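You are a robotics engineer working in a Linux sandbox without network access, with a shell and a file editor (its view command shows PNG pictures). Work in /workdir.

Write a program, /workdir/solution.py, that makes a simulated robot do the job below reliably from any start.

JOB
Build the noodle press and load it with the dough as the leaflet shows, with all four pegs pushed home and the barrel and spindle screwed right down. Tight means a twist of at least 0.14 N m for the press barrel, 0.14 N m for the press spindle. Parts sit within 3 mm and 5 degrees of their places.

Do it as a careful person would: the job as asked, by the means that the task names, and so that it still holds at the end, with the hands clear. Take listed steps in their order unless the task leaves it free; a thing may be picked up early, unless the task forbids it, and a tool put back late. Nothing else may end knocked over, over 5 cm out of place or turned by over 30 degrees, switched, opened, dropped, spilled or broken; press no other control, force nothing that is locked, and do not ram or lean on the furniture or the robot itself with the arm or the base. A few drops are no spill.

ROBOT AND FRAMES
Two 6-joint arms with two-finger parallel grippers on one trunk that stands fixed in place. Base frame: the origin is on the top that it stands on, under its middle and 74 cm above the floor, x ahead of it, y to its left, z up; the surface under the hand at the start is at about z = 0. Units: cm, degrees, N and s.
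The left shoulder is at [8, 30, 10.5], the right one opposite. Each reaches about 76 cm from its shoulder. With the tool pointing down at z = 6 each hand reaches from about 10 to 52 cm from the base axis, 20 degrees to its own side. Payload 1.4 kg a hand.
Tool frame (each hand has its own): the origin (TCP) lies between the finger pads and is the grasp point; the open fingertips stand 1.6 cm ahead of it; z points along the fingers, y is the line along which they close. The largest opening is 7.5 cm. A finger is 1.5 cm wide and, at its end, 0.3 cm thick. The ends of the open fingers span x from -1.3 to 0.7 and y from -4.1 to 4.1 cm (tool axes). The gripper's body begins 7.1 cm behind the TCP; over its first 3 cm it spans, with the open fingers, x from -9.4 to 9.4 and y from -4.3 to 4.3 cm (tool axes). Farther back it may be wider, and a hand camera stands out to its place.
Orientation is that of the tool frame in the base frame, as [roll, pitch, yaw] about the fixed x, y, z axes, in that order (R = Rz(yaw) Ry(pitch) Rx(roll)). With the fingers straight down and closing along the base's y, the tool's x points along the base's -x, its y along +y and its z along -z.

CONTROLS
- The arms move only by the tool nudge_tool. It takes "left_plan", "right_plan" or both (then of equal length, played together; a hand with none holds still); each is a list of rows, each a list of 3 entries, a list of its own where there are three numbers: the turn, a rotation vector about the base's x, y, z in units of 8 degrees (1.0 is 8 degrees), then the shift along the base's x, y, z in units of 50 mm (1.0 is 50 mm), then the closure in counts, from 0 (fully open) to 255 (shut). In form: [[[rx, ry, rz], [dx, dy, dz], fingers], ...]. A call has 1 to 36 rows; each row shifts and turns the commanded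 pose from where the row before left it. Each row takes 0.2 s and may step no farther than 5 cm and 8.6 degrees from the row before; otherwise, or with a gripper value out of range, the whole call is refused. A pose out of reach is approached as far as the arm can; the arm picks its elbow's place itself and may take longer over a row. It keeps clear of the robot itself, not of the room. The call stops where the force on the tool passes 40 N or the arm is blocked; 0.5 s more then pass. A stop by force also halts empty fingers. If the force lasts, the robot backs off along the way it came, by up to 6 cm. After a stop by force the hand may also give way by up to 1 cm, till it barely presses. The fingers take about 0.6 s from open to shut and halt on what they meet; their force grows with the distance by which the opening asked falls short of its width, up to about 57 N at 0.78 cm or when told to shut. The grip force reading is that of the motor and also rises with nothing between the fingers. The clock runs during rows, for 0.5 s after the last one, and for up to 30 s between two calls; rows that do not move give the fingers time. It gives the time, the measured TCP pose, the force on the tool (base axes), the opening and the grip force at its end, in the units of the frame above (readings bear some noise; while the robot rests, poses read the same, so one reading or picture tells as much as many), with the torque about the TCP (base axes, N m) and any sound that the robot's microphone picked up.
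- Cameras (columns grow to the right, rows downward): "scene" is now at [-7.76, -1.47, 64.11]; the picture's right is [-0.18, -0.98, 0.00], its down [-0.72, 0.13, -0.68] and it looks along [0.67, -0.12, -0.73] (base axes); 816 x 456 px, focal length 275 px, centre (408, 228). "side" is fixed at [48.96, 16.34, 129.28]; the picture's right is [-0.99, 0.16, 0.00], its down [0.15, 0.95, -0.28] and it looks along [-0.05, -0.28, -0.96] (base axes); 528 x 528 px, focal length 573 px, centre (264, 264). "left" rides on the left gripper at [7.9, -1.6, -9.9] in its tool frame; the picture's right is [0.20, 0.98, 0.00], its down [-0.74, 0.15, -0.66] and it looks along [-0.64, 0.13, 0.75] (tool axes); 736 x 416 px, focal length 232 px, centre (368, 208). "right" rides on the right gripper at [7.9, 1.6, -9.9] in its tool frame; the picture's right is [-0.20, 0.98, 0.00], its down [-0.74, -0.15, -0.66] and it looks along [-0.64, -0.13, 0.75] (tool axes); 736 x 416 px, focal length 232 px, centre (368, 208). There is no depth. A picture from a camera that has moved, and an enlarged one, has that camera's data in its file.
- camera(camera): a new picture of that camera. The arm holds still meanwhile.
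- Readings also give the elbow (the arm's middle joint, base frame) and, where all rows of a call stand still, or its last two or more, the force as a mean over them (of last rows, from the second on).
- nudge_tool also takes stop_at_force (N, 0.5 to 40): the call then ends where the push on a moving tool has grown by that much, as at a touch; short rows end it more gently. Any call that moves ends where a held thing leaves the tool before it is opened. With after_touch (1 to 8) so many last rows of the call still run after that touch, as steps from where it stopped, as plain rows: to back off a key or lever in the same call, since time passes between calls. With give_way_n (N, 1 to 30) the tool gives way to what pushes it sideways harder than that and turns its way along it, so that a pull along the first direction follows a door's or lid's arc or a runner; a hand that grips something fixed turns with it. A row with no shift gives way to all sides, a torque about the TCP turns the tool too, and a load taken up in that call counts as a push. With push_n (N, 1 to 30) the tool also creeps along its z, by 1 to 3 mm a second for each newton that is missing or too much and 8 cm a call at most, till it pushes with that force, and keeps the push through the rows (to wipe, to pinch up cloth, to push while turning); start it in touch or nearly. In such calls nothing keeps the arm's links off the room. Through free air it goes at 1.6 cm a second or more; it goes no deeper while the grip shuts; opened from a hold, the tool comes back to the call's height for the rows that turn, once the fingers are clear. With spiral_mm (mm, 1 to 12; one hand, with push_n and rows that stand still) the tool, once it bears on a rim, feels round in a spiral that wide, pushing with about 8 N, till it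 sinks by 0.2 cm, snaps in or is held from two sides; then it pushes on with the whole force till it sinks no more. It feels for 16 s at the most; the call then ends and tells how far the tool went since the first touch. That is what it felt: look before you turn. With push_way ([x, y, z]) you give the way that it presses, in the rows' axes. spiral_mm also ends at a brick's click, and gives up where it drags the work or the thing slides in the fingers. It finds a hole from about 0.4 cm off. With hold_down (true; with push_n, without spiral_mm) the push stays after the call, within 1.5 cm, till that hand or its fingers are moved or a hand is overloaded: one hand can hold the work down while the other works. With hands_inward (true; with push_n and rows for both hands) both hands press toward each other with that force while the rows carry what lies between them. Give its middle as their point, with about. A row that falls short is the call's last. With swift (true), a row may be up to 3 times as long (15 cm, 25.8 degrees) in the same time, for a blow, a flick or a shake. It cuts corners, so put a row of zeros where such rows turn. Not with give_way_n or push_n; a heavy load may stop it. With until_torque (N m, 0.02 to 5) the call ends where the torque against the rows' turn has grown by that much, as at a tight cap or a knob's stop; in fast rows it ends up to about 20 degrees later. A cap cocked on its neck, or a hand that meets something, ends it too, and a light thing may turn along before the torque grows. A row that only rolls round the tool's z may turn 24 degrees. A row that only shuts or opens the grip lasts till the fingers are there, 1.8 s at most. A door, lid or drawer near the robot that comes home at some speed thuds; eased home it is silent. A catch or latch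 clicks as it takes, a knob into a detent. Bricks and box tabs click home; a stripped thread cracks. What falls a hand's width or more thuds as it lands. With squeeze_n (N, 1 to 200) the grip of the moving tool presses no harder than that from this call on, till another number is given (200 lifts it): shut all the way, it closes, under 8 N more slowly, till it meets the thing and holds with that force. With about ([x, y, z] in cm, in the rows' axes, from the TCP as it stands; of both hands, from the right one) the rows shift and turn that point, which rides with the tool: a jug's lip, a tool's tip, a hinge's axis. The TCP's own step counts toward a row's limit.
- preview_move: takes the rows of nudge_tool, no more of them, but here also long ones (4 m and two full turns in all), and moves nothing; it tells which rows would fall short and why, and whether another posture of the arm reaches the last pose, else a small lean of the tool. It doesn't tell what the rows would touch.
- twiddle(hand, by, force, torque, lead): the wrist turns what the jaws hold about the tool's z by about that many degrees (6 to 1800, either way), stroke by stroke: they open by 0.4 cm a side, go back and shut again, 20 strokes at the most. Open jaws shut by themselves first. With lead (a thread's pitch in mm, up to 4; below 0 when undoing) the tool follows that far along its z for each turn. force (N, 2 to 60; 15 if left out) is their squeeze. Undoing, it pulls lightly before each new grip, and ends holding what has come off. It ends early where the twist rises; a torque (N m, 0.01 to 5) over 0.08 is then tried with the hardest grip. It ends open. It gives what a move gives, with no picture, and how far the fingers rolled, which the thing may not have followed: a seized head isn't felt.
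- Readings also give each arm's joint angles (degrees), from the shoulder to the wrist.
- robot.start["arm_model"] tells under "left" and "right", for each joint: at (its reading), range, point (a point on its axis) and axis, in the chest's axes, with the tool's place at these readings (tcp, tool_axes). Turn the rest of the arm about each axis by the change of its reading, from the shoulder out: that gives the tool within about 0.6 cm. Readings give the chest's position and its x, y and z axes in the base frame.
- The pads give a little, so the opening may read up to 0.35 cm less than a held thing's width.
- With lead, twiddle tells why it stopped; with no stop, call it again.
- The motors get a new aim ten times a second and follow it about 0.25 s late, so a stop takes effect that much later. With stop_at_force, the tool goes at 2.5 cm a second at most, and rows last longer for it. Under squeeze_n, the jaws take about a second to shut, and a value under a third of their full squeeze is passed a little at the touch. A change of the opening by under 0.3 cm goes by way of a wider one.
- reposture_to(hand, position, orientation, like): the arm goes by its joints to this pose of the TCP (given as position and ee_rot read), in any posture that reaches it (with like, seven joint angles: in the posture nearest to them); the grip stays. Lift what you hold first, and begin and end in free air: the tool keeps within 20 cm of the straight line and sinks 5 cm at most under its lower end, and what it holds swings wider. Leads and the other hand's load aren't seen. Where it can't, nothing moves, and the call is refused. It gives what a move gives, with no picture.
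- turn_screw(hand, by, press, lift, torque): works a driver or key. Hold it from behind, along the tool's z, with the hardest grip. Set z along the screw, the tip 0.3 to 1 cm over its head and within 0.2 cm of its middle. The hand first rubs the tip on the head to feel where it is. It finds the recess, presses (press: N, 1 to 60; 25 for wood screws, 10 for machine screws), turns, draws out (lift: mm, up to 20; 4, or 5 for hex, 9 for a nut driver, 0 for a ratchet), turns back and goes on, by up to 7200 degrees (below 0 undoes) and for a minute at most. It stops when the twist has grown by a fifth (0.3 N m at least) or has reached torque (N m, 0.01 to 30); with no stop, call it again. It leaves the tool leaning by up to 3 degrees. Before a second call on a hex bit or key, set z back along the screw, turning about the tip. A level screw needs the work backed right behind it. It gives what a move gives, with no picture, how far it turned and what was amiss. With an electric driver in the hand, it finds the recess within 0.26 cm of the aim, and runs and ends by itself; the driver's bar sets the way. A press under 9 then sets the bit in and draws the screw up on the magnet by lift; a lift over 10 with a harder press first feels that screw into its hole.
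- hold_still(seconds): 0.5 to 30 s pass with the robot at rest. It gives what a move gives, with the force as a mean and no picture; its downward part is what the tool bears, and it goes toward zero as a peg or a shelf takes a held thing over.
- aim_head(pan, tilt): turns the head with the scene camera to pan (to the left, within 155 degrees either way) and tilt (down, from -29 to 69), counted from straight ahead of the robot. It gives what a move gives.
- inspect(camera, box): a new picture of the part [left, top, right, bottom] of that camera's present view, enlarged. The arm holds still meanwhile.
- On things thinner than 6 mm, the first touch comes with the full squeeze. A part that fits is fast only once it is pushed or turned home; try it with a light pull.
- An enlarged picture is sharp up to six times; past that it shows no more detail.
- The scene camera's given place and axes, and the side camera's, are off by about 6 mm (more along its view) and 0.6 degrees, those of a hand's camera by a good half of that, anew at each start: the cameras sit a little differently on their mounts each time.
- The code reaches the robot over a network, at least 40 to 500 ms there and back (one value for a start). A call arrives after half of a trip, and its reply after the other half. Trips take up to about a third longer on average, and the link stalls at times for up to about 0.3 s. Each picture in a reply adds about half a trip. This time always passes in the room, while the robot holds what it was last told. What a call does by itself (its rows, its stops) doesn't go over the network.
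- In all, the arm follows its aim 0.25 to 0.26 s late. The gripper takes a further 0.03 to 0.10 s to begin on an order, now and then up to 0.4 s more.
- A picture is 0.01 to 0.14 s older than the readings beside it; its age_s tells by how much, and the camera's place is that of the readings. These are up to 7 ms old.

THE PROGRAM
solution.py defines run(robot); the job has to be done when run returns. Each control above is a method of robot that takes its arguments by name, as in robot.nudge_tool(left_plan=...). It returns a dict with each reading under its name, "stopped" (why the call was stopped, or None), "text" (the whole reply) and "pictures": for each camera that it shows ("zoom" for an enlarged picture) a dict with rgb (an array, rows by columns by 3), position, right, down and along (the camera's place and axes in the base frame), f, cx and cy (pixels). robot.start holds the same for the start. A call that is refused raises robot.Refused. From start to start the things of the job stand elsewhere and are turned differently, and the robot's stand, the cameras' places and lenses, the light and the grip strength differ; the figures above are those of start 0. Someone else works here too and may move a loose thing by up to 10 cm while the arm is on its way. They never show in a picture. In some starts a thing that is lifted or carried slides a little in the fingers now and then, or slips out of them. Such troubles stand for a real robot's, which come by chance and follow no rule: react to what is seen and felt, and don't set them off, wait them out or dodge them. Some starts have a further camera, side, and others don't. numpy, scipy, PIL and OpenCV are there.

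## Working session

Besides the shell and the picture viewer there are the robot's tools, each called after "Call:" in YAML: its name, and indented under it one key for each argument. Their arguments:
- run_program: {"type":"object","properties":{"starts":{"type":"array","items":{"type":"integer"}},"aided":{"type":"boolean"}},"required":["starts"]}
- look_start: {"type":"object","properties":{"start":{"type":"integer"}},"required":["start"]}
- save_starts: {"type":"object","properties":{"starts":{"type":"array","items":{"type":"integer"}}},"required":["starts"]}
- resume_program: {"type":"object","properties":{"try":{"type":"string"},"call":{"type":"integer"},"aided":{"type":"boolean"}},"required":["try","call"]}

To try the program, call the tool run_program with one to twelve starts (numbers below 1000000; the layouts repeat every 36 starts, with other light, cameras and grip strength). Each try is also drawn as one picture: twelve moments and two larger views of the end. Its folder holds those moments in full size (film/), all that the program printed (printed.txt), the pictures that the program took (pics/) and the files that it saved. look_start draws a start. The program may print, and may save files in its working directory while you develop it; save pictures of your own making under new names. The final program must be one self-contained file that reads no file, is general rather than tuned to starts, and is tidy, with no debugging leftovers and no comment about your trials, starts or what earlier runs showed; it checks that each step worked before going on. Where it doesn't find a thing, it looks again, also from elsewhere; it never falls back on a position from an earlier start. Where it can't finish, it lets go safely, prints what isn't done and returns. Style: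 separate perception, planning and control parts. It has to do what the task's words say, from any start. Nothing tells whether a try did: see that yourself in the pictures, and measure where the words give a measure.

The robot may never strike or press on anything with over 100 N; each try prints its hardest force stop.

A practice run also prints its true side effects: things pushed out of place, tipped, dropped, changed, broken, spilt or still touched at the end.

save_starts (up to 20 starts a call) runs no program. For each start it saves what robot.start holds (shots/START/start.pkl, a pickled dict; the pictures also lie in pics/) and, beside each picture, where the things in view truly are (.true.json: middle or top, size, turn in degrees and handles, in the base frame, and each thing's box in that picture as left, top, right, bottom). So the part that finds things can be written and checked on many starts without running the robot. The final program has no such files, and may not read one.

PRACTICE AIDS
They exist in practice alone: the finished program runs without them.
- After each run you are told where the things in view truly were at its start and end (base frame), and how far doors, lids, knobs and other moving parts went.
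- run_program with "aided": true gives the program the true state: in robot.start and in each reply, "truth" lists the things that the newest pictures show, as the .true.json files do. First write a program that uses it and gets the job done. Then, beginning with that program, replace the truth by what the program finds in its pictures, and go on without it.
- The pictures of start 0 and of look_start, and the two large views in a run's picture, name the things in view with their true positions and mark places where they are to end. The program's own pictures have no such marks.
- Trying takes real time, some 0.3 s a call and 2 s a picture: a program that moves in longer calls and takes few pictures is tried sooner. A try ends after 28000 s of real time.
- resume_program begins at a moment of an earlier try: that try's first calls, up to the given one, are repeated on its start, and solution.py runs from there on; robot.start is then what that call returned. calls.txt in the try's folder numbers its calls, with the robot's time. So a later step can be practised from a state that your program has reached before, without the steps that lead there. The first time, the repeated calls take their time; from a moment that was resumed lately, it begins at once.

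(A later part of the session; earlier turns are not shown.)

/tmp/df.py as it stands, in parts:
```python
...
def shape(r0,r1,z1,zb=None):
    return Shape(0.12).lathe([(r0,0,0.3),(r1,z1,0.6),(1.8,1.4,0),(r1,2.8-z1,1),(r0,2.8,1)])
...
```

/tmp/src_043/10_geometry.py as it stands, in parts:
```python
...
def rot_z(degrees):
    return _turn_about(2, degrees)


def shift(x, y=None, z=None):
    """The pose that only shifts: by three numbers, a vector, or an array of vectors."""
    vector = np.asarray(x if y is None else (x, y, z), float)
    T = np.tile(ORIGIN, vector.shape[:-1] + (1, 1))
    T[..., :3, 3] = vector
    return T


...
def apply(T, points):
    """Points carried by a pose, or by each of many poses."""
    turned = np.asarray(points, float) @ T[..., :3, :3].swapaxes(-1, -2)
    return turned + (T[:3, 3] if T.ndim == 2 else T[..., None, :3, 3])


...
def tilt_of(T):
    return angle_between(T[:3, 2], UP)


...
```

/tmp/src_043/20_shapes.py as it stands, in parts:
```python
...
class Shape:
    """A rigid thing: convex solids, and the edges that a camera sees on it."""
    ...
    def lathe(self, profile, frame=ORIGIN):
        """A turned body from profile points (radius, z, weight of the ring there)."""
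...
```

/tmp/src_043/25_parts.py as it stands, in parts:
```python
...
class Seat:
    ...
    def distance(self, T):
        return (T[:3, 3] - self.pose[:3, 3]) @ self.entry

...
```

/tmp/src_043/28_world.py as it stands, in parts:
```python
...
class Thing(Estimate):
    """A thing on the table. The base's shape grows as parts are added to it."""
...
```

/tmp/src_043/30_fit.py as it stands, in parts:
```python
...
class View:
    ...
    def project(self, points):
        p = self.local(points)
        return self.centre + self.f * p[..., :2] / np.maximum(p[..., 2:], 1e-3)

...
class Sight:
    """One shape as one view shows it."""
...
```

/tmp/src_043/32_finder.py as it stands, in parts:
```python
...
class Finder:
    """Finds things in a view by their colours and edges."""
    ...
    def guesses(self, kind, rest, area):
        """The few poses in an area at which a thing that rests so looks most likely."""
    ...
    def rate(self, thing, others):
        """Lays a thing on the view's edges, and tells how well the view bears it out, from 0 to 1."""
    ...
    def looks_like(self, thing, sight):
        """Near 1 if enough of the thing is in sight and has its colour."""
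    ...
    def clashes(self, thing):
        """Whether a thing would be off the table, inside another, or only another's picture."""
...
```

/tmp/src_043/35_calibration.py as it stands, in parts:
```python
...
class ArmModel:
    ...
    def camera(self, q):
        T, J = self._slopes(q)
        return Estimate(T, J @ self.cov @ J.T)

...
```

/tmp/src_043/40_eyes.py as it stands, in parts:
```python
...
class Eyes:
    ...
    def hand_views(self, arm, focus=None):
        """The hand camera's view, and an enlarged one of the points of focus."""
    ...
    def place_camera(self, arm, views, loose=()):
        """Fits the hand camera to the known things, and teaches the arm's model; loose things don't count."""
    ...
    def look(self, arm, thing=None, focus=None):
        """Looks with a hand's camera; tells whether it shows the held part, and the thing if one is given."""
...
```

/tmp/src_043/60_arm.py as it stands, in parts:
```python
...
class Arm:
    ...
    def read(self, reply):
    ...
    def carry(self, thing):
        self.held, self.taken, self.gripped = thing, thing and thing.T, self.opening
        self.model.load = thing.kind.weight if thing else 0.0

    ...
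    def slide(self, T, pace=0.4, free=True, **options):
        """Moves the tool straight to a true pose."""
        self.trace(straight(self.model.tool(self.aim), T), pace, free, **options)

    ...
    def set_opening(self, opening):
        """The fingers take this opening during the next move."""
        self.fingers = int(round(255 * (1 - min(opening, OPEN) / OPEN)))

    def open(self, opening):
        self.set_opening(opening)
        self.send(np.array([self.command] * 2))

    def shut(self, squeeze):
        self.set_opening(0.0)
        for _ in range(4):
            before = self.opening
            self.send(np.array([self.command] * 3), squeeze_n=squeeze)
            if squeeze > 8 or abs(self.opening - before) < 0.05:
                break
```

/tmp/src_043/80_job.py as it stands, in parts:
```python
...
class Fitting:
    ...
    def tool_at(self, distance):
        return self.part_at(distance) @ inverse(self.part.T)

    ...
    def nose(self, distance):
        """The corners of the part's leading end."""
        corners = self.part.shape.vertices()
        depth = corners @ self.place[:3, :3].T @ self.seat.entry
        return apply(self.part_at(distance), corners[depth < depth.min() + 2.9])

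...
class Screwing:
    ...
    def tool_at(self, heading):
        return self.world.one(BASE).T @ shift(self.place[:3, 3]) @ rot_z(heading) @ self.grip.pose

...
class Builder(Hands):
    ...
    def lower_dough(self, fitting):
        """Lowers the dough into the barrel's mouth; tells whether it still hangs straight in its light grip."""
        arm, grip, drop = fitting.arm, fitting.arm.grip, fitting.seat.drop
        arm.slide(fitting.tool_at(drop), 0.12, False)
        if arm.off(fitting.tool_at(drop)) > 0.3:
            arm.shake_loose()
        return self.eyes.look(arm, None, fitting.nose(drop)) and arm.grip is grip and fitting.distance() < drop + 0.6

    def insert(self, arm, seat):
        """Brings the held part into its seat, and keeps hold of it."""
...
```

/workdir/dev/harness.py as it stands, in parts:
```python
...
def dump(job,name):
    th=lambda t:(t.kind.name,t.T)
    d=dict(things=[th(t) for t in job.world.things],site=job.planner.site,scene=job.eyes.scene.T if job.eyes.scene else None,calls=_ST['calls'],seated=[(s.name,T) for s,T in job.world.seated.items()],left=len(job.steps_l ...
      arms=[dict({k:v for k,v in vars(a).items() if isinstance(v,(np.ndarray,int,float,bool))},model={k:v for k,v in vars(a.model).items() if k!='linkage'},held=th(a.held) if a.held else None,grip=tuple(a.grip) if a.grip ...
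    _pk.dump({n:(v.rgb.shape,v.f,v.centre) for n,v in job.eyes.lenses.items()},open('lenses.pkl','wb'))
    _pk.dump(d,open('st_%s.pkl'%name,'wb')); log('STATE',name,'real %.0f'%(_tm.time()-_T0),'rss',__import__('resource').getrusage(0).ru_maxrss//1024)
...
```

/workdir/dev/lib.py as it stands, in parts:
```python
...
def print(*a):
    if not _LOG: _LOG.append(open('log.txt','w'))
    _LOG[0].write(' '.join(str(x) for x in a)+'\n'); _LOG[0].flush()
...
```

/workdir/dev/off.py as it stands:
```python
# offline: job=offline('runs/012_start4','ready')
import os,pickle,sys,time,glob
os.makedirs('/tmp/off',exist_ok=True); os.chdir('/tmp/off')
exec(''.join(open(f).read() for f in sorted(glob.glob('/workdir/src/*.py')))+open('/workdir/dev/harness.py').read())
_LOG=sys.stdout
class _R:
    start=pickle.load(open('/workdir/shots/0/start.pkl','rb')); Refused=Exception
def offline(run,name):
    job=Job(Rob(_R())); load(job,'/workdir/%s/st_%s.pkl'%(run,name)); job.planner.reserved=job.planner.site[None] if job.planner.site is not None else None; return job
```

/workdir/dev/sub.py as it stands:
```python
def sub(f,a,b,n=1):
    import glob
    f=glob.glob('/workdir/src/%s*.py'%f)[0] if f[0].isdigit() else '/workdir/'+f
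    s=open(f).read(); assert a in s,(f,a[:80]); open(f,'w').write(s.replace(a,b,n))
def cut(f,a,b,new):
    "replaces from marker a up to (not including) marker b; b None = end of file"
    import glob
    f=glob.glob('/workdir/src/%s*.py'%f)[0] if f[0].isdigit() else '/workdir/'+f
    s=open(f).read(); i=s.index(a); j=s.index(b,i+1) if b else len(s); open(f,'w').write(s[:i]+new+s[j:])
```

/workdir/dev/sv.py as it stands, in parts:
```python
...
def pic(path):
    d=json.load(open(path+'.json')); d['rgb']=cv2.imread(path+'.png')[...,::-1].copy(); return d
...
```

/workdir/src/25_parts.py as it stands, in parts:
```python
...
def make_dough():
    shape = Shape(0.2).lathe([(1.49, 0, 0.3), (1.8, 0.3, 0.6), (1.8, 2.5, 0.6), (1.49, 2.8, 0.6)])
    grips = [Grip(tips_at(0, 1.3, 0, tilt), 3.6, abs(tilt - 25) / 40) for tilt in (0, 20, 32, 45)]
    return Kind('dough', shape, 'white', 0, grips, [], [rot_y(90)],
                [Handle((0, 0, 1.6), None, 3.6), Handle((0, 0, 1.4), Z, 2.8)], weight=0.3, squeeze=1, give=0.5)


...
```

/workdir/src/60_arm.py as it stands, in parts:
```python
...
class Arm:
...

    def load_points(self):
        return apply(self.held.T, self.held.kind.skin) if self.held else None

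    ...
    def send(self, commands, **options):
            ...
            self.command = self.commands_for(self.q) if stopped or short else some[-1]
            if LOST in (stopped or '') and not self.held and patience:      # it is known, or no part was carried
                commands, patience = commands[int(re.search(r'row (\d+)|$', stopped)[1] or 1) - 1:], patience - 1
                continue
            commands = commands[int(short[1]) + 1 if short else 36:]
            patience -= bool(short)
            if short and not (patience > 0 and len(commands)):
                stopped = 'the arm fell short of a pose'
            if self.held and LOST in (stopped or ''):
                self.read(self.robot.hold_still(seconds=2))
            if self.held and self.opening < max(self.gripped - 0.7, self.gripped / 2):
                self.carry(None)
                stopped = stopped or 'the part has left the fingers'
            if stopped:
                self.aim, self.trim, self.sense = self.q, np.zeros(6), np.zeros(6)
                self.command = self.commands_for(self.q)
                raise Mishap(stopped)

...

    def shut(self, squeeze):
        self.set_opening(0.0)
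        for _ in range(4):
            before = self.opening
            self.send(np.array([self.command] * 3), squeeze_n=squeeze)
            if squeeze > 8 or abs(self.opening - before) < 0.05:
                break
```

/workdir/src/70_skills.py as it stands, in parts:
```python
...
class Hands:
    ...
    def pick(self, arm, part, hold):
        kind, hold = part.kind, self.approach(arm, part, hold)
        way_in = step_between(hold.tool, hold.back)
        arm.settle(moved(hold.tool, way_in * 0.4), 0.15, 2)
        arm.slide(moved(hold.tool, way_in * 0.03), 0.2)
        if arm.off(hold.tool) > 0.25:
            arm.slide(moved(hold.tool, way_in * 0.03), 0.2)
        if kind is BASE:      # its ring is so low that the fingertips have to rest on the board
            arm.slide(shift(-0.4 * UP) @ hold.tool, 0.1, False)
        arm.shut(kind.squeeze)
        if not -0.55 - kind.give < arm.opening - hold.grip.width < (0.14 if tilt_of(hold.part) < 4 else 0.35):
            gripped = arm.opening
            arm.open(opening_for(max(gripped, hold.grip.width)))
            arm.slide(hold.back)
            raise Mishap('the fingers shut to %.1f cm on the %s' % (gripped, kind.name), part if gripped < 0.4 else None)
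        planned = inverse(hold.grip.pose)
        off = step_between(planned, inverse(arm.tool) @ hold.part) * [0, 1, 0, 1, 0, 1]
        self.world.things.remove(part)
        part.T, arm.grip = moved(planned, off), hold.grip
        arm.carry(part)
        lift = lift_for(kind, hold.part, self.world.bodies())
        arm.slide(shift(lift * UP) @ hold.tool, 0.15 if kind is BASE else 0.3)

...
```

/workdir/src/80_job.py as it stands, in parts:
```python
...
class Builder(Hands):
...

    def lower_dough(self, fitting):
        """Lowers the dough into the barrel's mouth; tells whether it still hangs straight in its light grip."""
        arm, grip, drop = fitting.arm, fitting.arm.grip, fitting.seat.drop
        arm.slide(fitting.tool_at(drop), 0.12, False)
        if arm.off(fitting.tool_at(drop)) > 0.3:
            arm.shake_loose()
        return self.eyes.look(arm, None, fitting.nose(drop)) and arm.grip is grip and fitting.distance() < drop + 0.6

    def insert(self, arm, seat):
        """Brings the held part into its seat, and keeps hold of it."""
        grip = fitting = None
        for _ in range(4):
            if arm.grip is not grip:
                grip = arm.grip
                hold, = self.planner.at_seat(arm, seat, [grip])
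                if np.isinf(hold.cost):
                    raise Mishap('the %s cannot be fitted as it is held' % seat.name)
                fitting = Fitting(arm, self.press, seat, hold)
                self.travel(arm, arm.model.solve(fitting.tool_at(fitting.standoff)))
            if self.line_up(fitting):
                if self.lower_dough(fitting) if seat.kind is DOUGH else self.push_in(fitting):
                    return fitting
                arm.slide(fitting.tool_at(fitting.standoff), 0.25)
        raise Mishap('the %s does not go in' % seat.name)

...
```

```bash
cd /workdir; cat > /tmp/e1.py <<'EOF'
exec(open('/workdir/dev/sub.py').read())
sub('25',"""    shape = Shape(0.2).lathe([(1.49, 0, 0.3), (1.8, 0.3, 0.6), (1.8, 2.5, 0.6), (1.49, 2.8, 0.6)])
""","""    shape = Shape(0.2).lathe([(1.42, 0, 0.3), (1.75, 0.3, 0.6), (1.8, 1.4, 0), (1.75, 2.5, 1), (1.42, 2.8, 1)])
""")
sub('60',"""            if self.held and LOST in (stopped or ''):
                self.read(self.robot.hold_still(seconds=2))
            if self.held and self.opening < max(self.gripped - 0.7, self.gripped / 2):
                self.carry(None)
                stopped = stopped or 'the part has left the fingers'
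""","""            if self.held and (LOST in (stopped or '') or self.is_empty() or self.opening < self.gripped - 0.7):
                self.read(self.robot.hold_still(seconds=2))
                self.carry(None if self.is_empty() else self.held)
                stopped = stopped or 'the part has ' + LOST
""")
sub('60',"""    def load_points(self):
""","""    def is_empty(self):
        \"\"\"Whether the fingers have shut as far as they were told, with no part left to stop them.\"\"\"
        least = OPEN * (1 - self.fingers / 255)
        return self.opening - least < min(0.25, (self.gripped - least) / 2)

    def load_points(self):
""")
sub('60',"""    def shut(self, squeeze):
        self.set_opening(0.0)
""","""    def shut(self, squeeze, least=0.0):
        \"\"\"Shuts the fingers with a force, but no farther than to the least opening.\"\"\"
        self.set_opening(least)
""")
sub('70',"""        arm.shut(kind.squeeze)
""","""        arm.shut(kind.squeeze, hold.grip.width - kind.give if kind.give else 0.0)
""")
sub('25',"squeeze=1, give=0.5)","squeeze=1, give=0.6)")
sub('70',"""        if not -0.55 - kind.give < arm.opening - hold.grip.width < (0.14 if tilt_of(hold.part) < 4 else 0.35):
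""","""        if not -0.55 < arm.opening - hold.grip.width < (0.14 if tilt_of(hold.part) < 4 else 0.35):
""")
cut('80',"    def lower_dough(self, fitting):","    def insert(",'''    def lower_dough(self, fitting):
        """Lowers the dough into the barrel's mouth; tells whether it hangs straight there, or has slid on in."""
        arm, grip, drop = fitting.arm, fitting.arm.grip, fitting.seat.drop
        try:
            arm.slide(fitting.tool_at(drop), 0.12, False)
        except Mishap as stop:
            if LOST not in str(stop):
                raise
            return True
        return self.eyes.look(arm, None, fitting.nose(drop)) and arm.grip is grip and fitting.distance() < drop + 0.6

''')
EOF
python /tmp/e1.py; grep -h "shut" runs/043_start*/log.txt | grep "(1,)" | head -20; grep -h "shut" runs/043_start*/log.txt | grep "(30,)" | awk '{print $6}' | sort -n | head -12 | tr '\n' ' '; grep -n "MISHAP\|IDENT\|FOUND\|PLAN" runs/043_start2/log.txt | head -30
```

```text
#428 t852    shut right (1,) 3.35 1.10
#387 t897    shut right (1,) 3.31 0.70
#406 t818    shut right (1,) 3.12 2.30
#402 t766    shut right (1,) 3.28 0.60
#427 t828    shut right (1,) 3.31 0.60
#470 t895    shut right (1,) 3.24 1.10
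#411 t824    shut right (1,) 3.24 1.20
#425 t802    shut right (1,) 3.31 0.90
#458 t996    shut right (1,) 3.31 0.40
#431 t833    shut left (1,) 3.03 2.90
#415 t782    shut left (1,) 3.34 1.00
0.25 0.27 0.34 0.35 0.36 0.43 0.44 0.44 0.44 0.45 0.46 0.47 7:#14 t16   FOUND 13 cpu 9.0
28:#35 t65   FOUND [('peg', '(18.16 -53.34 -0.01 y117.3 t0.0)'), ('peg', '(3.98 -48.98 2.40 y130.0 t83.8)')] cpu 2.3
31:#35 t65  PLAN base right cost 0.21 5 of 5 tilt 0 (38.29 -13.35 0.00 y87.3 t0.0) (38.00 -8.00 0.00 y80.2 t0.0) cpu 0.5
47:#49 t109  PLAN left post (48.17 15.57 0.54 y89.6 t0.2) cost 1.3 grip 0 w1.6 tool tilt 60 head -0 put None cpu 0.0
72:#71 t149  PLAN left post (48.23 24.57 0.56 y89.6 t0.2) cost 1.3 grip 0 w1.6 tool tilt 60 head -0 put None cpu 0.0
99:#95 t198  PLAN right bowl (47.70 -39.78 0.38 y-35.2 t0.2) cost 1.1 grip 3 w0.5 tool tilt 42 head -36 put None cpu 0.0
126:#120 t243  PLAN left bed (53.34 -3.46 0.03 y69.1 t0.1) cost 4.1 grip 13 w3.9 tool tilt 41 head -81 put (13.00 -7.00 0.00 y40.0 t0.0) cpu 0.5
143:#135 t280  PLAN right bed (13.00 -7.00 0.00 y-140.0 t0.0) cost 0.4 grip 34 w3.9 tool tilt 47 head 130 put None cpu 0.1
176:#165 t345  PLAN right peg (28.60 -47.78 0.48 y-89.6 t0.1) cost 3.0 grip 5 w1.6 tool tilt 47 head -90 put None cpu 0.1
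213:#202 t419  PLAN right peg (32.00 -67.13 -0.02 y41.2 t0.0) cost 6.4 grip 10 w1.6 tool tilt 32 head -49 put (13.00 -10.50 0.00 y-120.0 t0.0) cpu 1.3
230:#219 t460  PLAN left peg (13.00 -10.50 0.00 y-120.0 t0.0) cost 3.0 grip 5 w1.6 tool tilt 47 head -120 put None cpu 0.1
275:#265 t540  PLAN right die (24.54 -18.50 -0.05 y-29.5 t0.1) cost 1.0 grip 2 w3.9 tool tilt 30 head -44 put None cpu 0.0
297:#285 t573  PLAN right barrel (37.33 -49.85 0.47 y-47.3 t0.1) cost 0.1 grip 2 w4.8 tool tilt 35 head 13 put None cpu 0.0
408:#403 t808  PLAN right dough (35.72 -56.07 0.42 y-51.7 t0.2) cost 1.8 grip 2 w3.6 tool tilt 32 head -82 put None cpu 0.0
432:#426 t850  PLAN left plunger (19.96 -27.19 -0.01 y-43.9 t0.0) cost 0.9 grip 3 w2.0 tool tilt 45 head -119 put None cpu 0.0
458:#451 t897  PLAN left beam (33.26 19.37 0.48 y134.2 t0.1) cost 3.9 grip 2 w4.2 tool tilt 20 head -46 put (13.00 0.00 0.00 y80.0 t0.0) cpu 0.6
474:#465 t925  PLAN right beam (13.00 0.00 0.00 y-100.0 t0.0) cost 1.5 grip 5 w4.2 tool tilt 46 head 80 put None cpu 0.0
499:#486 t967  PLAN right peg (18.16 -53.34 -0.01 y117.3 t0.0) cost 3.4 grip 10 w1.6 tool tilt 32 head 27 put None cpu 0.0
537:#522 t1034  PLAN right peg (3.98 -48.98 2.40 y130.0 t83.8) cost 2.2 grip 36 w1.6 tool tilt 28 head -84 put (33.88 -27.95 0.39 y164.3 t9.8) cpu 0.4
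543:#526 t1044 MISHAP Mishap the peg is not as it was approach < pick < make < take_for < fit_part < do_step < insist
547:#535 t1051   FOUND [] cpu 0.0
548:#535 t1051  PLAN right peg (3.96 -48.82 2.40 y52.2 t87.1) cost 3.8 grip 36 w0.9 tool tilt 0 head -81 put (33.77 -28.41 1.63 y-123.6 t33.1) cpu 0.4
551:#538 t1057 MISHAP Mishap the peg is not as it was approach < pick < make < take_for < fit_part < do_step < insist
555:#547 t1063   FOUND [] cpu 0.0
556:#547 t1063  PLAN right peg (3.92 -48.72 2.32 y92.1 t77.9) cost 4.2 grip 36 w1.6 tool tilt 28 head -83 put (33.96 -27.99 0.13 y159.0 t3.9) cpu 0.4
560:#550 t1070 MISHAP Mishap the peg is not as it was approach < pick < make < take_for < fit_part < do_step < insist
564:#559 t1076   FOUND [] cpu 0.0
565:#559 t1076  PLAN right peg (3.95 -48.80 2.40 y49.3 t87.5) cost 6.3 grip 36 w0.9 tool tilt 0 head -82 put (33.76 -28.41 1.62 y-123.4 t33.5) cpu 0.4
568:#562 t1082 MISHAP Mishap the peg is not as it was approach < pick < make < take_for < fit_part < do_step < insist
572:#571 t1088   FOUND [] cpu 0.0
```

```bash
cd /workdir; cat dev/sv.py; cat dev/match.py; ls runs/043_start2/*.pkl; grep -n "STATE" runs/043_start17/log.txt
```

```text
exec(open('/workdir/dev/off.py').read())
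import json
def pic(path):
    d=json.load(open(path+'.json')); d['rgb']=cv2.imread(path+'.png')[...,::-1].copy(); return d
def survey_of(run,n=None):
    "wide picture and its tiles"
    D='/workdir/runs/%s/pics/'%run
    ks=sorted(int(os.path.basename(f).split('_')[0]) for f in glob.glob(D+'*_scene.png'))
    k=ks[1] if n is None else ks[n] if n<0 else min(ks,key=lambda x:abs(x-n))
    wide=pic(D+'%03d_scene'%k); tiles=[]
    for j in range(k+1,k+14):
        if not os.path.exists(D+'%03d_zoom.png'%j): break
        tiles.append(pic(D+'%03d_zoom'%j))
    return wide,tiles
def parked():
    job=Job(Rob(_R()))
    for a in job.arms: a.q=a.aim=Planner.PARK.copy()
    return job
def first_view(job,run):
    wide,tiles=survey_of(run); job.eyes.scene=Estimate(camera_pose(wide))
    return View(stitch(wide,tiles,8/3),job.eyes.scene,job.eyes.arm_covers())
import cv2,numpy as np,glob,re,json,os
def raw_for(run,k):
    "paths (without extension) of the wide and the zoomed picture behind an overlay"
    im=cv2.imread('/workdir/runs/%s/k%04d.jpg'%(run,k)); z=cv2.resize(im[:,-736:],(92,52),interpolation=cv2.INTER_AREA).astype(float)
    best=[]
    for f in glob.glob('/workdir/runs/%s/pics/*.png'%run):
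        n=int(os.path.basename(f).split('_')[0])
        if k-5<=n<=k*1.25+10 and 'scene' not in f and 'side' not in f:
            p=cv2.imread(f)
            if p.shape[1]==736: best.append((np.abs(cv2.resize(p,(92,52),interpolation=cv2.INTER_AREA)-z).mean(),n,f))
    e,n,f=min(best)
    if 'zoom' not in f: return [f[:-4]]
    return [[g for g in glob.glob('/workdir/runs/%s/pics/%03d_*.png'%(run,n-1))][0][:-4],f[:-4]]
runs/043_start2/lenses.pkl
runs/043_start2/st_base.pkl
runs/043_start2/st_ready.pkl
runs/043_start2/st_s00.pkl
runs/043_start2/st_s01.pkl
runs/043_start2/st_s02.pkl
runs/043_start2/st_s03.pkl
runs/043_start2/st_s04.pkl
runs/043_start2/st_s05.pkl
runs/043_start2/st_s06.pkl
runs/043_start2/st_s07.pkl
runs/043_start2/st_s08.pkl
runs/043_start2/st_s09.pkl
runs/043_start2/st_s10.pkl
runs/043_start2/st_s11.pkl
runs/043_start2/st_t04.pkl
runs/043_start2/st_t05.pkl
runs/043_start2/st_t07.pkl
runs/043_start2/st_t11.pkl
30:#35 t70 STATE ready real 119 rss 360
64:#71 t147 STATE base real 202 rss 373
93:#98 t200 STATE s00 real 280 rss 373
121:#123 t248 STATE s01 real 341 rss 373
146:#146 t284 STATE s02 real 380 rss 373
179:#176 t344 STATE s03 real 451 rss 373
200:#196 t378 STATE s04 real 489 rss 373
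213:#209 t409 STATE t04 real 517 rss 373
258:#252 t493 STATE s05 real 607 rss 373
270:#264 t518 STATE t05 real 629 rss 373
294:#287 t559 STATE s06 real 669 rss 373
316:#308 t596 STATE s07 real 714 rss 373
406:#406 t798 STATE t07 real 1088 rss 373
477:#490 t928 STATE s08 real 1316 rss 508
499:#513 t960 STATE s09 real 1373 rss 508
532:#544 t1015 STATE s10 real 1483 rss 508
556:#568 t1051 STATE s11 real 1539 rss 508
568:#580 t1078 STATE t11 real 1572 rss 508
611:#621 t1166 STATE s12 real 1675 rss 508
623:#633 t1188 STATE t12 real 1694 rss 508
668:#677 t1281 STATE s13 real 1777 rss 508
754:#780 t1508 STATE t13 real 2030 rss 508
```

```bash
cd /workdir; cat > /tmp/e2.py <<'EOF'
exec(open('/workdir/dev/sub.py').read())
sub('70',"hold.grip.width - kind.give if kind.give else 0.0)","hold.grip.width - kind.give - 0.1 if kind.give else 0.0)")
sub('25',"squeeze=1, give=0.6)","squeeze=1, give=0.65)")
sub('70',"if not -0.55 < arm.opening","if not -max(0.55, kind.give) < arm.opening")
EOF
python /tmp/e2.py; sed -n 20,30p runs/043_start2/log.txt | cut -c1-220; sed -n 537,552p runs/043_start2/log.txt | cut -c1-260; ls runs/043_start2/pics | grep -v json | sed -n 35,52p | tr '\n' ' '; cat dev/off.py; cat dev/k.py
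```

```text
#27 t49   LOOK k0027 right True q mera=0.73 tool [0.11 1.23 -0.10 | 3.7 1.9 -1.3]   cpu 0.4
#28 t52    mv r free (23.99 -42.45 19.45 y125.9 t153.9) miss [0.04 -0.15 0.16 | -0.1 -0.1 -0.3] F [-0.4, -1.0, 1.1] M [0.0, 0.02, -0.01] op 7.50 
#29 t52   LOOK k0029 right True q mera=0.75 tool [0.00 0.18 -0.02 | 0.3 0.6 0.4]   cpu 0.1
#30 t58    mv r free (24.41 -18.55 17.91 y-129.2 t159.6) miss [-0.05 -0.16 -0.01 | 0.1 -0.0 0.1] F [-0.6, -2.0, -1.8] M [0.02, -0.01, -0.01] op 7.50 
#31 t58   LOOK k0031 right True q mera=0.78 tool [0.07 -0.32 -0.01 | -0.0 0.3 -0.4]   cpu 0.1
#32 t61    mv r free (26.25 -21.86 19.40 y-177.9 t153.6) miss [0.12 -0.11 0.12 | -0.0 -0.5 -0.3] F [0.8, -0.5, 0.5] M [0.0, 0.0, 0.01] op 7.50 
#33 t61   LOOK k0033 right True q mera=0.78 tool [0.05 -0.01 -0.06 | 0.1 0.1 0.3]   cpu 0.2
#34 t65    mv r free (9.62 -50.67 17.04 y169.8 t170.2) miss [0.07 -0.01 0.10 | -0.2 0.4 -0.1] F [0.4, 0.5, 0.4] M [0.0, -0.01, -0.01] op 7.50 
#35 t65   FOUND [('peg', '(18.16 -53.34 -0.01 y117.3 t0.0)'), ('peg', '(3.98 -48.98 2.40 y130.0 t83.8)')] cpu 2.3
#35 t65  SITE (38.00 -8.00 0.00 y80.2 t0.0) cpu 15.1
#35 t65 STATE ready real 141 rss 343
#522 t1034  PLAN right peg (3.98 -48.98 2.40 y130.0 t83.8) cost 2.2 grip 36 w1.6 tool tilt 28 head -84 put (33.88 -27.95 0.39 y164.3 t9.8) cpu 0.4
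#522 t1034    route 3 cpu 0.2
#523 t1040    mv l free (28.19 43.08 34.02 y-151.3 t131.6) miss [0.06 -0.32 0.01 | 0.1 0.1 0.1] F [0.0, -0.6, 0.9] M [0.03, 0.0, 0.03] op 7.50 
#523 t1040    route 3 cpu 0.1
#524 t1044    mv r free (4.22 -50.36 6.19 y95.7 t152.1) miss [-0.02 0.18 -0.11 | -0.1 -0.1 0.1] F [-0.3, 0.7, 0.1] M [0.0, 0.01, 0.0] op 3.36 
#526 t1044   LOOK k0526 right True q mera=0.74 sure=0.80 tool [0.00 0.01 0.18 | -0.1 0.0 0.0] peg[-0.02 0.15 -0.00 | 2.4 7.7 3.3]  cpu 0.1
#526 t1044 MISHAP Mishap the peg is not as it was approach < pick < make < take_for < fit_part < do_step < insist
#527 t1047    mv r free (4.15 -50.54 10.04 y95.8 t152.0) miss [-0.07 -0.19 -0.06 | 0.2 -0.1 -0.0] F [-0.5, 0.2, 0.1] M [-0.06, 0.03, 0.0] op 3.36 
#528 t1051    mv r free (28.66 -41.87 33.31 y148.0 t133.6) miss [-0.26 0.06 0.08 | -0.2 -0.2 -0.1] F [0.0, -0.3, 0.5] M [0.01, 0.01, 0.02] op 3.36 
#535 t1051   REVIEW missing [] cpu 0.3
#535 t1051   FOUND [] cpu 0.0
#535 t1051  PLAN right peg (3.96 -48.82 2.40 y52.2 t87.1) cost 3.8 grip 36 w0.9 tool tilt 0 head -81 put (33.77 -28.41 1.63 y-123.6 t33.1) cpu 0.4
#536 t1057    mv r free (3.94 -49.33 8.25 y98.9 t179.7) miss [-0.13 0.01 -0.17 | 0.3 0.0 0.1] F [-0.5, -0.2, 0.3] M [0.0, 0.0, 0.01] op 2.76 
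#538 t1057   LOOK k0538 right True q mera=0.76 sure=0.76 tool [-0.10 0.12 0.11 | -0.1 0.0 0.1] peg[-0.04 0.11 -0.08 | -8.9 -3.3 -1.7]  cpu 0.1
#538 t1057 MISHAP Mishap the peg is not as it was approach < pick < make < take_for < fit_part < do_step < insist
#539 t1059    mv r free (3.73 -49.25 9.96 y99.0 t179.4) miss [-0.12 -0.02 0.11 | 0.3 -0.1 0.0] F [1.3, 0.5, 0.7] M [-0.01, 0.02, -0.03] op 2.76 
131_zoom.png 133_right.png 134_zoom.png 145_right.png 149_left.png 157_left.png 166_right.png 174_right.png 175_zoom.png 177_right.png 178_zoom.png 195_right.png 198_right.png 199_zoom.png 208_right.png 209_zoom.png 218_right.png 219_zoom.png # offline: job=offline('runs/012_start4','ready')
import os,pickle,sys,time,glob
os.makedirs('/tmp/off',exist_ok=True); os.chdir('/tmp/off')
exec(''.join(open(f).read() for f in sorted(glob.glob('/workdir/src/*.py')))+open('/workdir/dev/harness.py').read())
_LOG=sys.stdout
class _R:
    start=pickle.load(open('/workdir/shots/0/start.pkl','rb')); Refused=Exception
def offline(run,name):
    job=Job(Rob(_R())); load(job,'/workdir/%s/st_%s.pkl'%(run,name)); job.planner.reserved=job.planner.site[None] if job.planner.site is not None else None; return job
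import sys,cv2,numpy as np
run=sys.argv[1]; sc=1.0; ims=[]
for n in sys.argv[2:]:
    if n[0]=='x': sc=float(n[1:]); continue
    im=cv2.imread('/workdir/runs/%s/%s'%(run,('k%04d.jpg'%int(n)) if n.isdigit() else n)); ims.append(im)
w=max(i.shape[1] for i in ims); ims=[np.pad(i,((0,0),(0,w-i.shape[1]),(0,0))) for i in ims]
cv2.imwrite('/workdir/pics/a.jpg',cv2.resize(np.concatenate(ims),None,fx=sc,fy=sc,interpolation=cv2.INTER_AREA),[1,90])
```

```bash
cd /workdir; ls runs/043_start2/pics | grep -v json | sort -n | sed -n 20,40p | tr '\n' ' '; python dev/k.py 043_start2 526 538; cat > /tmp/v.py <<'EOF'
import cv2,numpy as np,glob
fs=sorted(glob.glob('/workdir/runs/043_start2/pics/0[23]*_right.png'))
print(fs)
a=cv2.imread('/workdir/pics/a.jpg'); b=cv2.imread(fs[-1]); b=np.pad(b,((0,0),(0,a.shape[1]-b.shape[1]),(0,0)))
cv2.imwrite('/workdir/pics/a.jpg',np.concatenate([b,a]))
EOF
python /tmp/v.py
```

```text
037_right.png 040_right.png 043_right.png 046_right.png 061_right.png 065_left.png 076_left.png 077_zoom.png 089_left.png 091_left.png 101_left.png 102_zoom.png 117_left.png 120_right.png 130_right.png 131_zoom.png 133_right.png 134_zoom.png 145_right.png 149_left.png 157_left.png ['/workdir/runs/043_start2/pics/031_right.png', '/workdir/runs/043_start2/pics/032_right.png', '/workdir/runs/043_start2/pics/035_right.png', '/workdir/runs/043_start2/pics/037_right.png']
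```

View /workdir/pics/a.jpg

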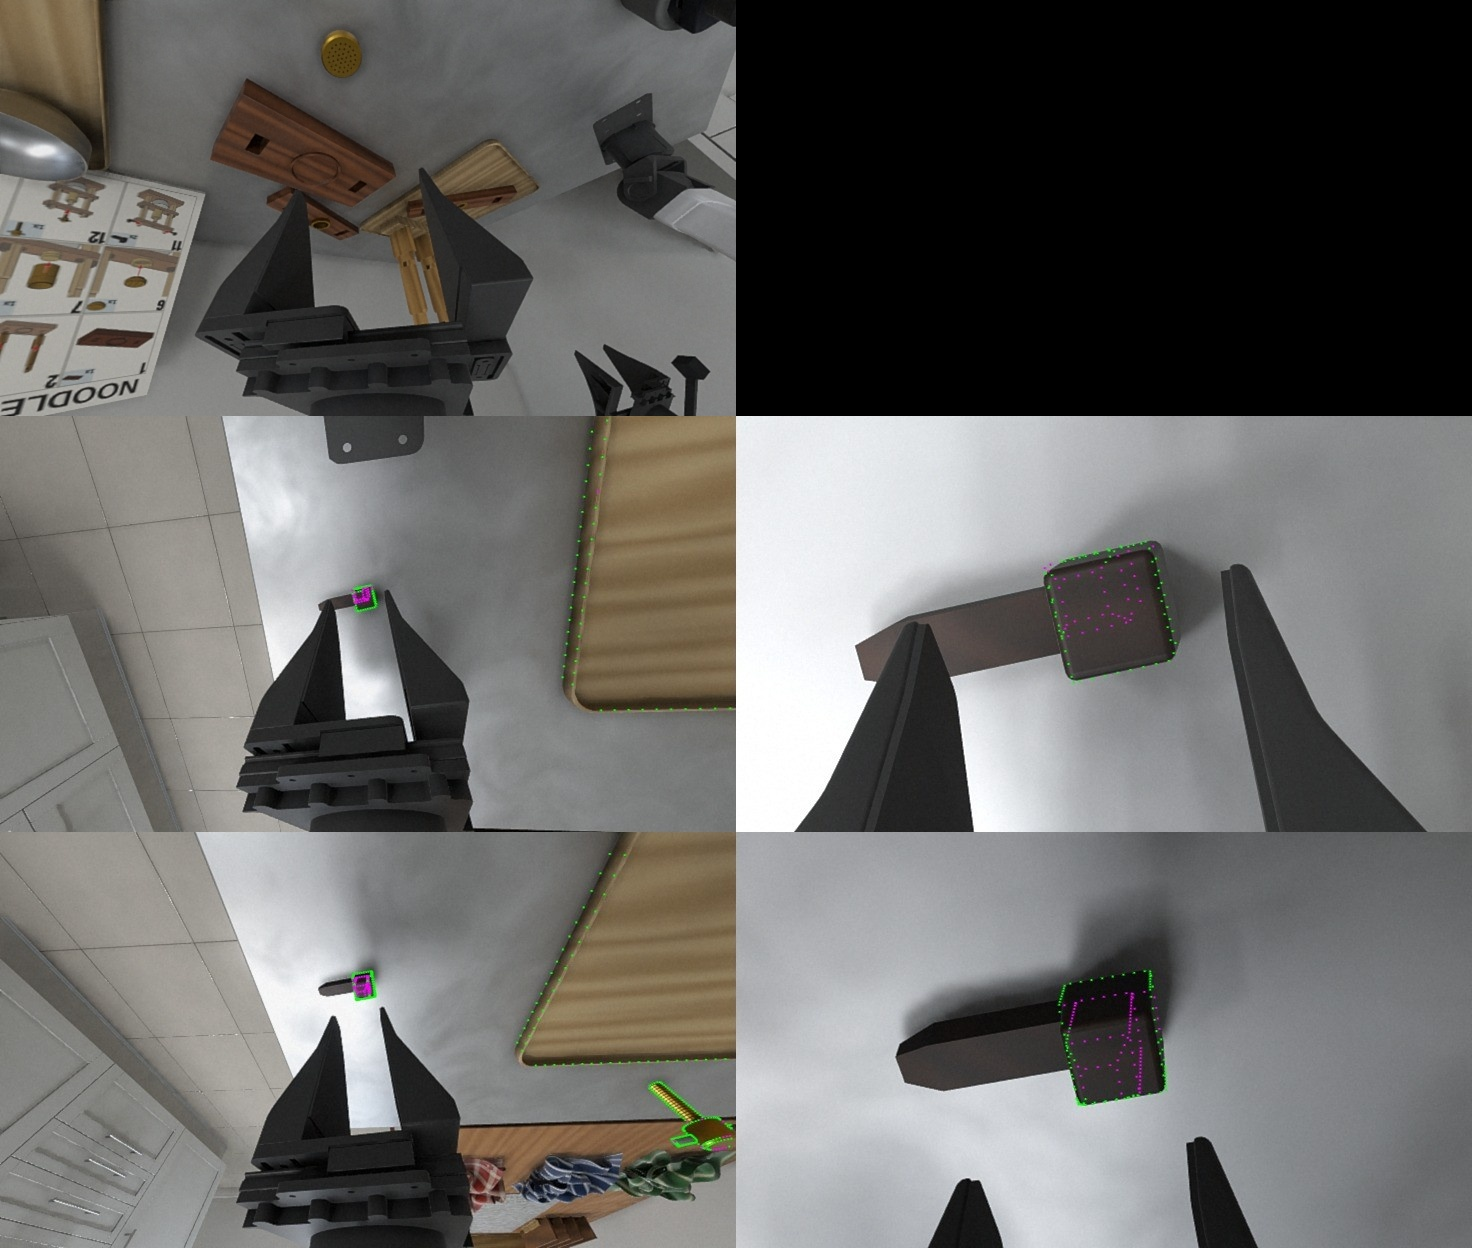

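```bash
cd /workdir; export OMP_NUM_THREADS=1; cat > /tmp/t1.py <<'EOF'
exec(open('/workdir/dev/sv.py').read())
job=offline('runs/043_start2','ready'); arm=job.arms[1]; W=job.world; E=job.eyes
W.things[:]=[t for t in W.things if not (t.kind is PEG and t.T[0,3]<20)]
P=pic('/workdir/runs/043_start2/pics/046_right')
E.picture=lambda c:P
views=E.hand_views(arm); E.place_camera(arm,views)
F=Finder(views[0],W); eye=views[0].eye[:2]; area=np.clip([eye-30,eye+30],*TABLE)
for T in F.guesses(PEG,ORIGIN,area):
    t=Thing(PEG,T); a=ps(T); s=Sight(views[0],t.shape,t,[]); r=F.rate(t,W.things); print(a,ps(t.T),r,F.looks_like(t,s),F.clashes(t))
T=shift(2.8,-50.1,0)
for y in (-140,-130,-120,-110): 
    t=Thing(PEG,T@rot_z(y)); r=F.rate(t,W.things); print('true',ps(t.T),r,F.looks_like(t,Sight(views[0],t.shape,t,[])))
    core=apply(t.T,PEG.core); px=np.round(views[0].project(core)).astype(int); L=F.colours.logs[px[:,1],px[:,0]]-F.colours.grey
    print(np.c_[L[:,0]-L[:,1],L[:,1]-L[:,2],L[:,1]].mean(0),F.colours.grey)
print(np.c_[PEG.core[:,0],L[:,0]-L[:,1],L[:,1]-L[:,2],L[:,1]][::3])
im=P['rgb'].copy(); cv2.imwrite('/workdir/pics/a.jpg',cv2.resize(im[...,::-1],None,fx=2,fy=2))
EOF
python /tmp/t1.py
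```

```text
(20.40 -72.80 0.00 y129.7 t0.0) (20.54 -73.08 0.00 y130.8 t0.0) 0.38291648996223726 0.6806701421737671 False
(18.00 -69.20 0.00 y-57.3 t0.0) (18.07 -69.55 0.00 y-60.1 t0.0) 0.46397315852798005 0.7990996837615967 False
(18.80 -70.40 0.00 y-57.3 t0.0) (18.85 -70.67 -0.00 y-59.9 t0.0) 0.4431889275108217 0.7625782489776611 False
(19.60 -71.60 0.00 y-57.3 t0.0) (19.79 -72.00 0.00 y-59.6 t0.0) 0.4188815274204857 0.7375441789627075 False
(16.80 -67.60 0.00 y-57.3 t0.0) (16.79 -67.75 0.00 y-60.8 t0.0) 0.4560237422769247 0.7222005128860474 False
(19.60 -71.60 0.00 y129.7 t0.0) (18.88 -72.87 0.00 y117.6 t0.0) 0.07855152358201122 0.15689125657081604 False
(18.80 -70.40 0.00 y129.7 t0.0) (18.61 -70.36 -0.00 y130.7 t0.0) 0.38231162994325235 0.6878434419631958 False
(13.20 -62.40 0.00 y-57.3 t0.0) (12.81 -62.10 -0.00 y-61.0 t0.0) 0.3336294484214666 0.5591744780540466 False
(12.80 -62.00 0.00 y129.7 t0.0) (12.76 -62.01 0.00 y131.7 t0.0) 0.3285018364240319 0.6128478646278381 False
(15.60 -66.00 0.00 y-57.3 t0.0) (15.64 -66.09 0.00 y-60.6 t0.0) 0.3914856435624127 0.6787978410720825 False
true (2.55 -50.05 0.00 y-144.0 t0.0) 0.06814225730369707 0.23380798966653885
[ 0.18  0.11 -0.48] [4.46 4.47 4.46]
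true (2.57 -50.14 0.00 y-140.9 t0.0) 0.06557032586117711 0.2142429541676275
[ 0.18  0.11 -0.39] [4.46 4.47 4.46]
true (2.49 -50.41 -0.00 y-110.9 t0.0) 0.0 0.0
[ 0.04  0.02 -0.35] [4.46 4.47 4.46]
true (3.04 -50.90 0.00 y-94.9 t0.0) 0.028322725864416205 0.18326089146637148
[ 0.07  0.03 -0.14] [4.46 4.47 4.46]
[[-1.65  0.31  0.17 -0.26]
 [-1.02  0.36  0.22 -0.31]
 [-2.18  0.01 -0.04 -1.07]
 [-2.17  0.04 -0.04 -1.  ]
 [-1.43 -0.02 -0.01 -0.89]
 [-1.18 -0.02 -0.04 -0.89]
 [-0.03 -0.   -0.02  0.34]
 [ 1.55 -0.   -0.01  0.39]
 [ 1.99 -0.   -0.02  0.4 ]
 [ 1.11 -0.01 -0.02  0.4 ]
 [ 1.55 -0.01 -0.01  0.39]]
```

View /workdir/pics/a.jpg

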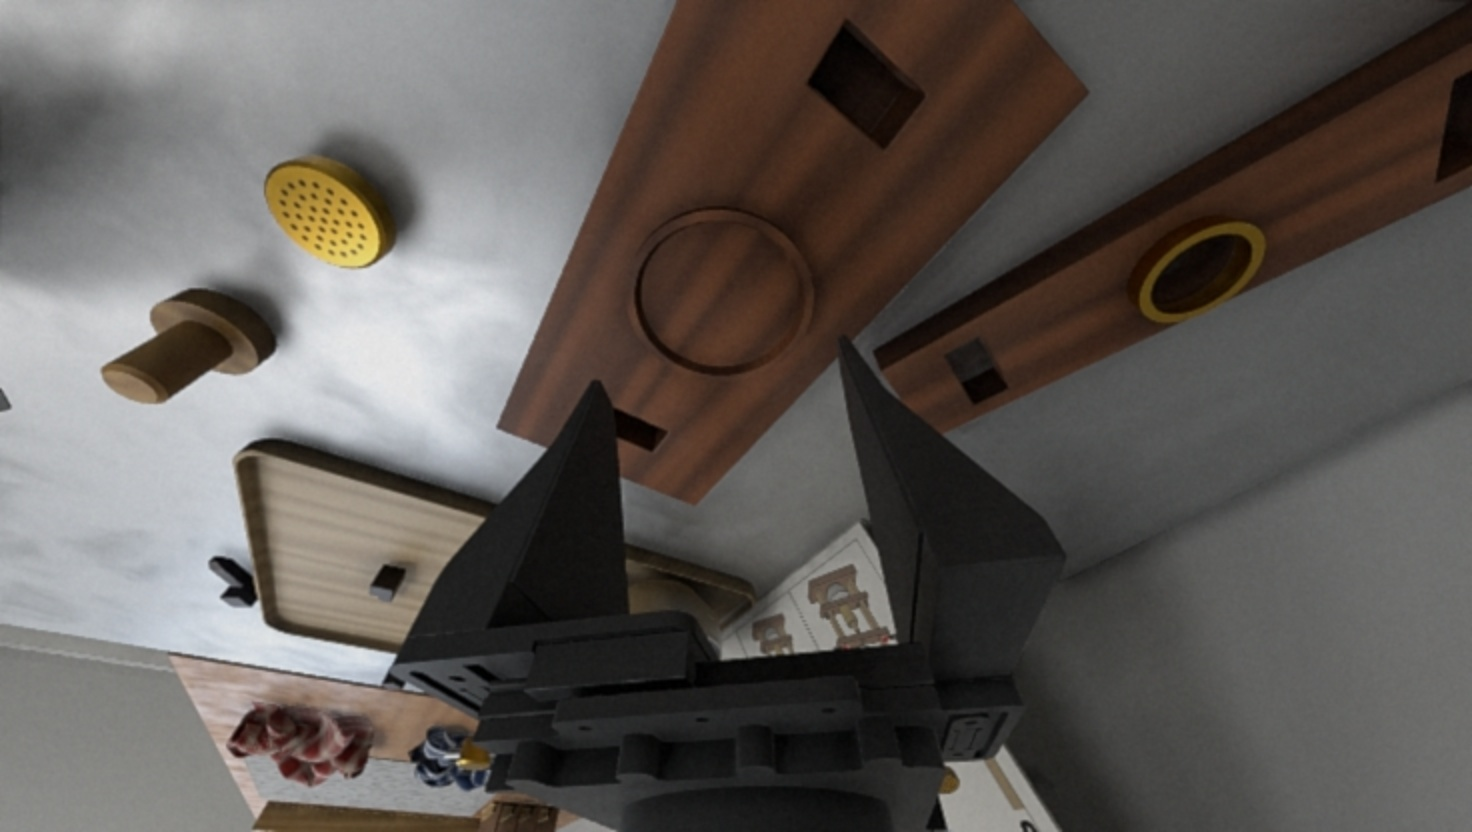

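```bash
cd /workdir; cat > solution.py <<'EOF'
import pickle
def run(robot):
    pickle.dump(robot.camera(camera='right')['pictures']['right'],open('p.pkl','wb'))
EOF
grep -n "" runs/043_start2/calls.txt | sed -n 32,38p | cut -c1-120
```

```text
32:32 60.9 s nudge_tool
33:33 61.1 s camera
34:34 65.4 s nudge_tool
35:35 65.6 s camera
36:36 88.3 s nudge_tool
37:37 88.5 s camera
38:38 90.6 s nudge_tool
```

Call:
resume_program:
  try: "043_start2"
  call: 34

```text
start 2: the program ran to its end; ended at 66 s after 1 calls; force stops 0; side effects: none; picture: runs/045_start2/film.png
truly, at the start (base frame, cm): press base middle [38.5, -13.6, 1.6], turned -93.0 degrees; press post middle [48.6, 24.2, 13.3], turned -91.0 degrees; press post middle [48.5, 15.2, 13.3], turned -91.0 degrees; steel bowl middle [47.7, -39.9, 2.7], turned 93.0 degrees; press bed middle [53.5, -3.7, 1.3], turned -111.0 degrees; noodle die middle [24.7, -18.6, 0.8], turned 81.0 degrees; rice dough middle [35.7, -56.0, 1.9], turned -90.0 degrees; press plunger middle [20.1, -27.3, 2.4], turned -151.0 degrees; press beam middle [33.6, 19.1, 1.5], turned -46.0 degrees; press peg middle [28.7, -47.8, 1.4], turned -90.0 degrees; press peg middle [32.0, -67.1, 0.9], turned 41.0 degrees; press peg middle [18.3, -53.2, 0.9], turned 116.0 degrees; press peg middle [2.8, -50.1, 0.9], turned -172.0 degrees; press barrel middle [37.4, -49.9, 3.6], turned 71.0 degrees; press spindle middle [40.6, -66.2, 3.9], turned 36.0 degrees; frame tray middle [37.5, 19.8, 1.4], turned -91.0 degrees
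truly, at the end (base frame, cm): press base middle [38.5, -13.6, 1.6], turned -93.0 degrees; press post middle [48.6, 24.2, 13.3], turned -91.0 degrees; press post middle [48.5, 15.2, 13.3], turned -91.0 degrees; steel bowl middle [47.7, -39.9, 2.7], turned 93.0 degrees; press bed middle [53.5, -3.7, 1.3], turned -111.0 degrees; noodle die middle [24.7, -18.6, 0.8], turned 81.0 degrees; rice dough middle [35.7, -56.0, 1.9], turned -90.0 degrees; press plunger middle [20.1, -27.3, 2.4], turned -151.0 degrees; press beam middle [33.6, 19.1, 1.5], turned -46.0 degrees; press peg middle [28.7, -47.8, 1.4], turned -90.0 degrees; press peg middle [32.0, -67.1, 0.9], turned 41.0 degrees; press peg middle [18.3, -53.2, 0.9], turned 116.0 degrees; press peg middle [2.8, -50.1, 0.9], turned -172.0 degrees; press barrel middle [37.4, -49.9, 3.6], turned 71.0 degrees; press spindle middle [40.6, -66.2, 3.9], turned 36.0 degrees; fittings tray middle [37.2, -47.5, 1.6], turned -90.0 degrees
```

```bash
cd /workdir; export OMP_NUM_THREADS=1; sed -i "s#^P=pic.*#P=pickle.load(open('/workdir/runs/045_start2/p.pkl','rb'))#; s/for y in (-140,-130,-120,-110)/for y in (-172,)/" /tmp/t1.py; python /tmp/t1.py
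```

```text
(18.00 -53.20 0.00 y115.3 t0.0) (18.16 -53.35 -0.00 y117.4 t0.0) 0.8139176827102199 1.0 False
(18.00 -53.60 0.00 y-57.3 t0.0) (18.23 -53.42 0.00 y-76.0 t0.0) 0.5719674666382978 1.0 False
(19.20 -56.00 0.00 y-86.1 t0.0) (19.60 -56.24 0.00 y-66.0 t0.0) 0.6068002335173722 0.8786299228668213 False
(19.60 -53.60 0.00 y57.7 t0.0) (19.88 -53.63 0.09 y42.3 t2.8) 0.5725985756496793 0.925426721572876 False
(18.80 -54.80 0.00 y-71.7 t0.0) (18.70 -54.83 -0.00 y-76.9 t0.0) 0.3583295345258492 0.850429892539978 False
(27.20 -48.00 0.50 y-42.9 t0.0) (27.69 -47.26 0.50 y-56.4 t0.0) 0.0 0.7435483870967743 True
(18.40 -54.40 0.00 y115.3 t0.0) (18.17 -53.35 -0.01 y117.5 t0.0) 0.7944499775407717 1.0 False
(17.60 -52.00 0.00 y115.3 t0.0) (18.16 -53.34 0.00 y117.4 t0.0) 0.7946490771754454 1.0 False
(29.20 -68.00 0.00 y173.0 t0.0) (29.13 -68.30 0.00 y164.0 t0.0) 0.0 0.8209677419354839 True
(19.20 -53.60 0.00 y-57.3 t0.0) (18.15 -53.70 -0.25 y-64.5 t15.7) 0.4926433909994884 1.0 False
true (2.53 -50.26 -0.00 y-172.7 t0.0) 0.7444522634906863 0.8790322580645161
[ 0.06  0.   -0.58] [4.61 4.61 4.59]
[[-1.65  0.14  0.04 -0.56]
 [-1.02  0.08  0.02 -0.4 ]
 [-2.18  0.14  0.01 -0.85]
 [-2.17  0.12  0.02 -0.68]
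 [-1.43  0.1   0.04 -0.66]
 [-1.18  0.08  0.04 -0.62]
 [-0.03 -0.04 -0.06 -0.43]
 [ 1.55 -0.01 -0.04 -0.24]
 [ 1.99 -0.02 -0.03 -0.53]
 [ 1.11 -0.02 -0.03 -0.25]
 [ 1.55 -0.01 -0.04 -0.35]]
```

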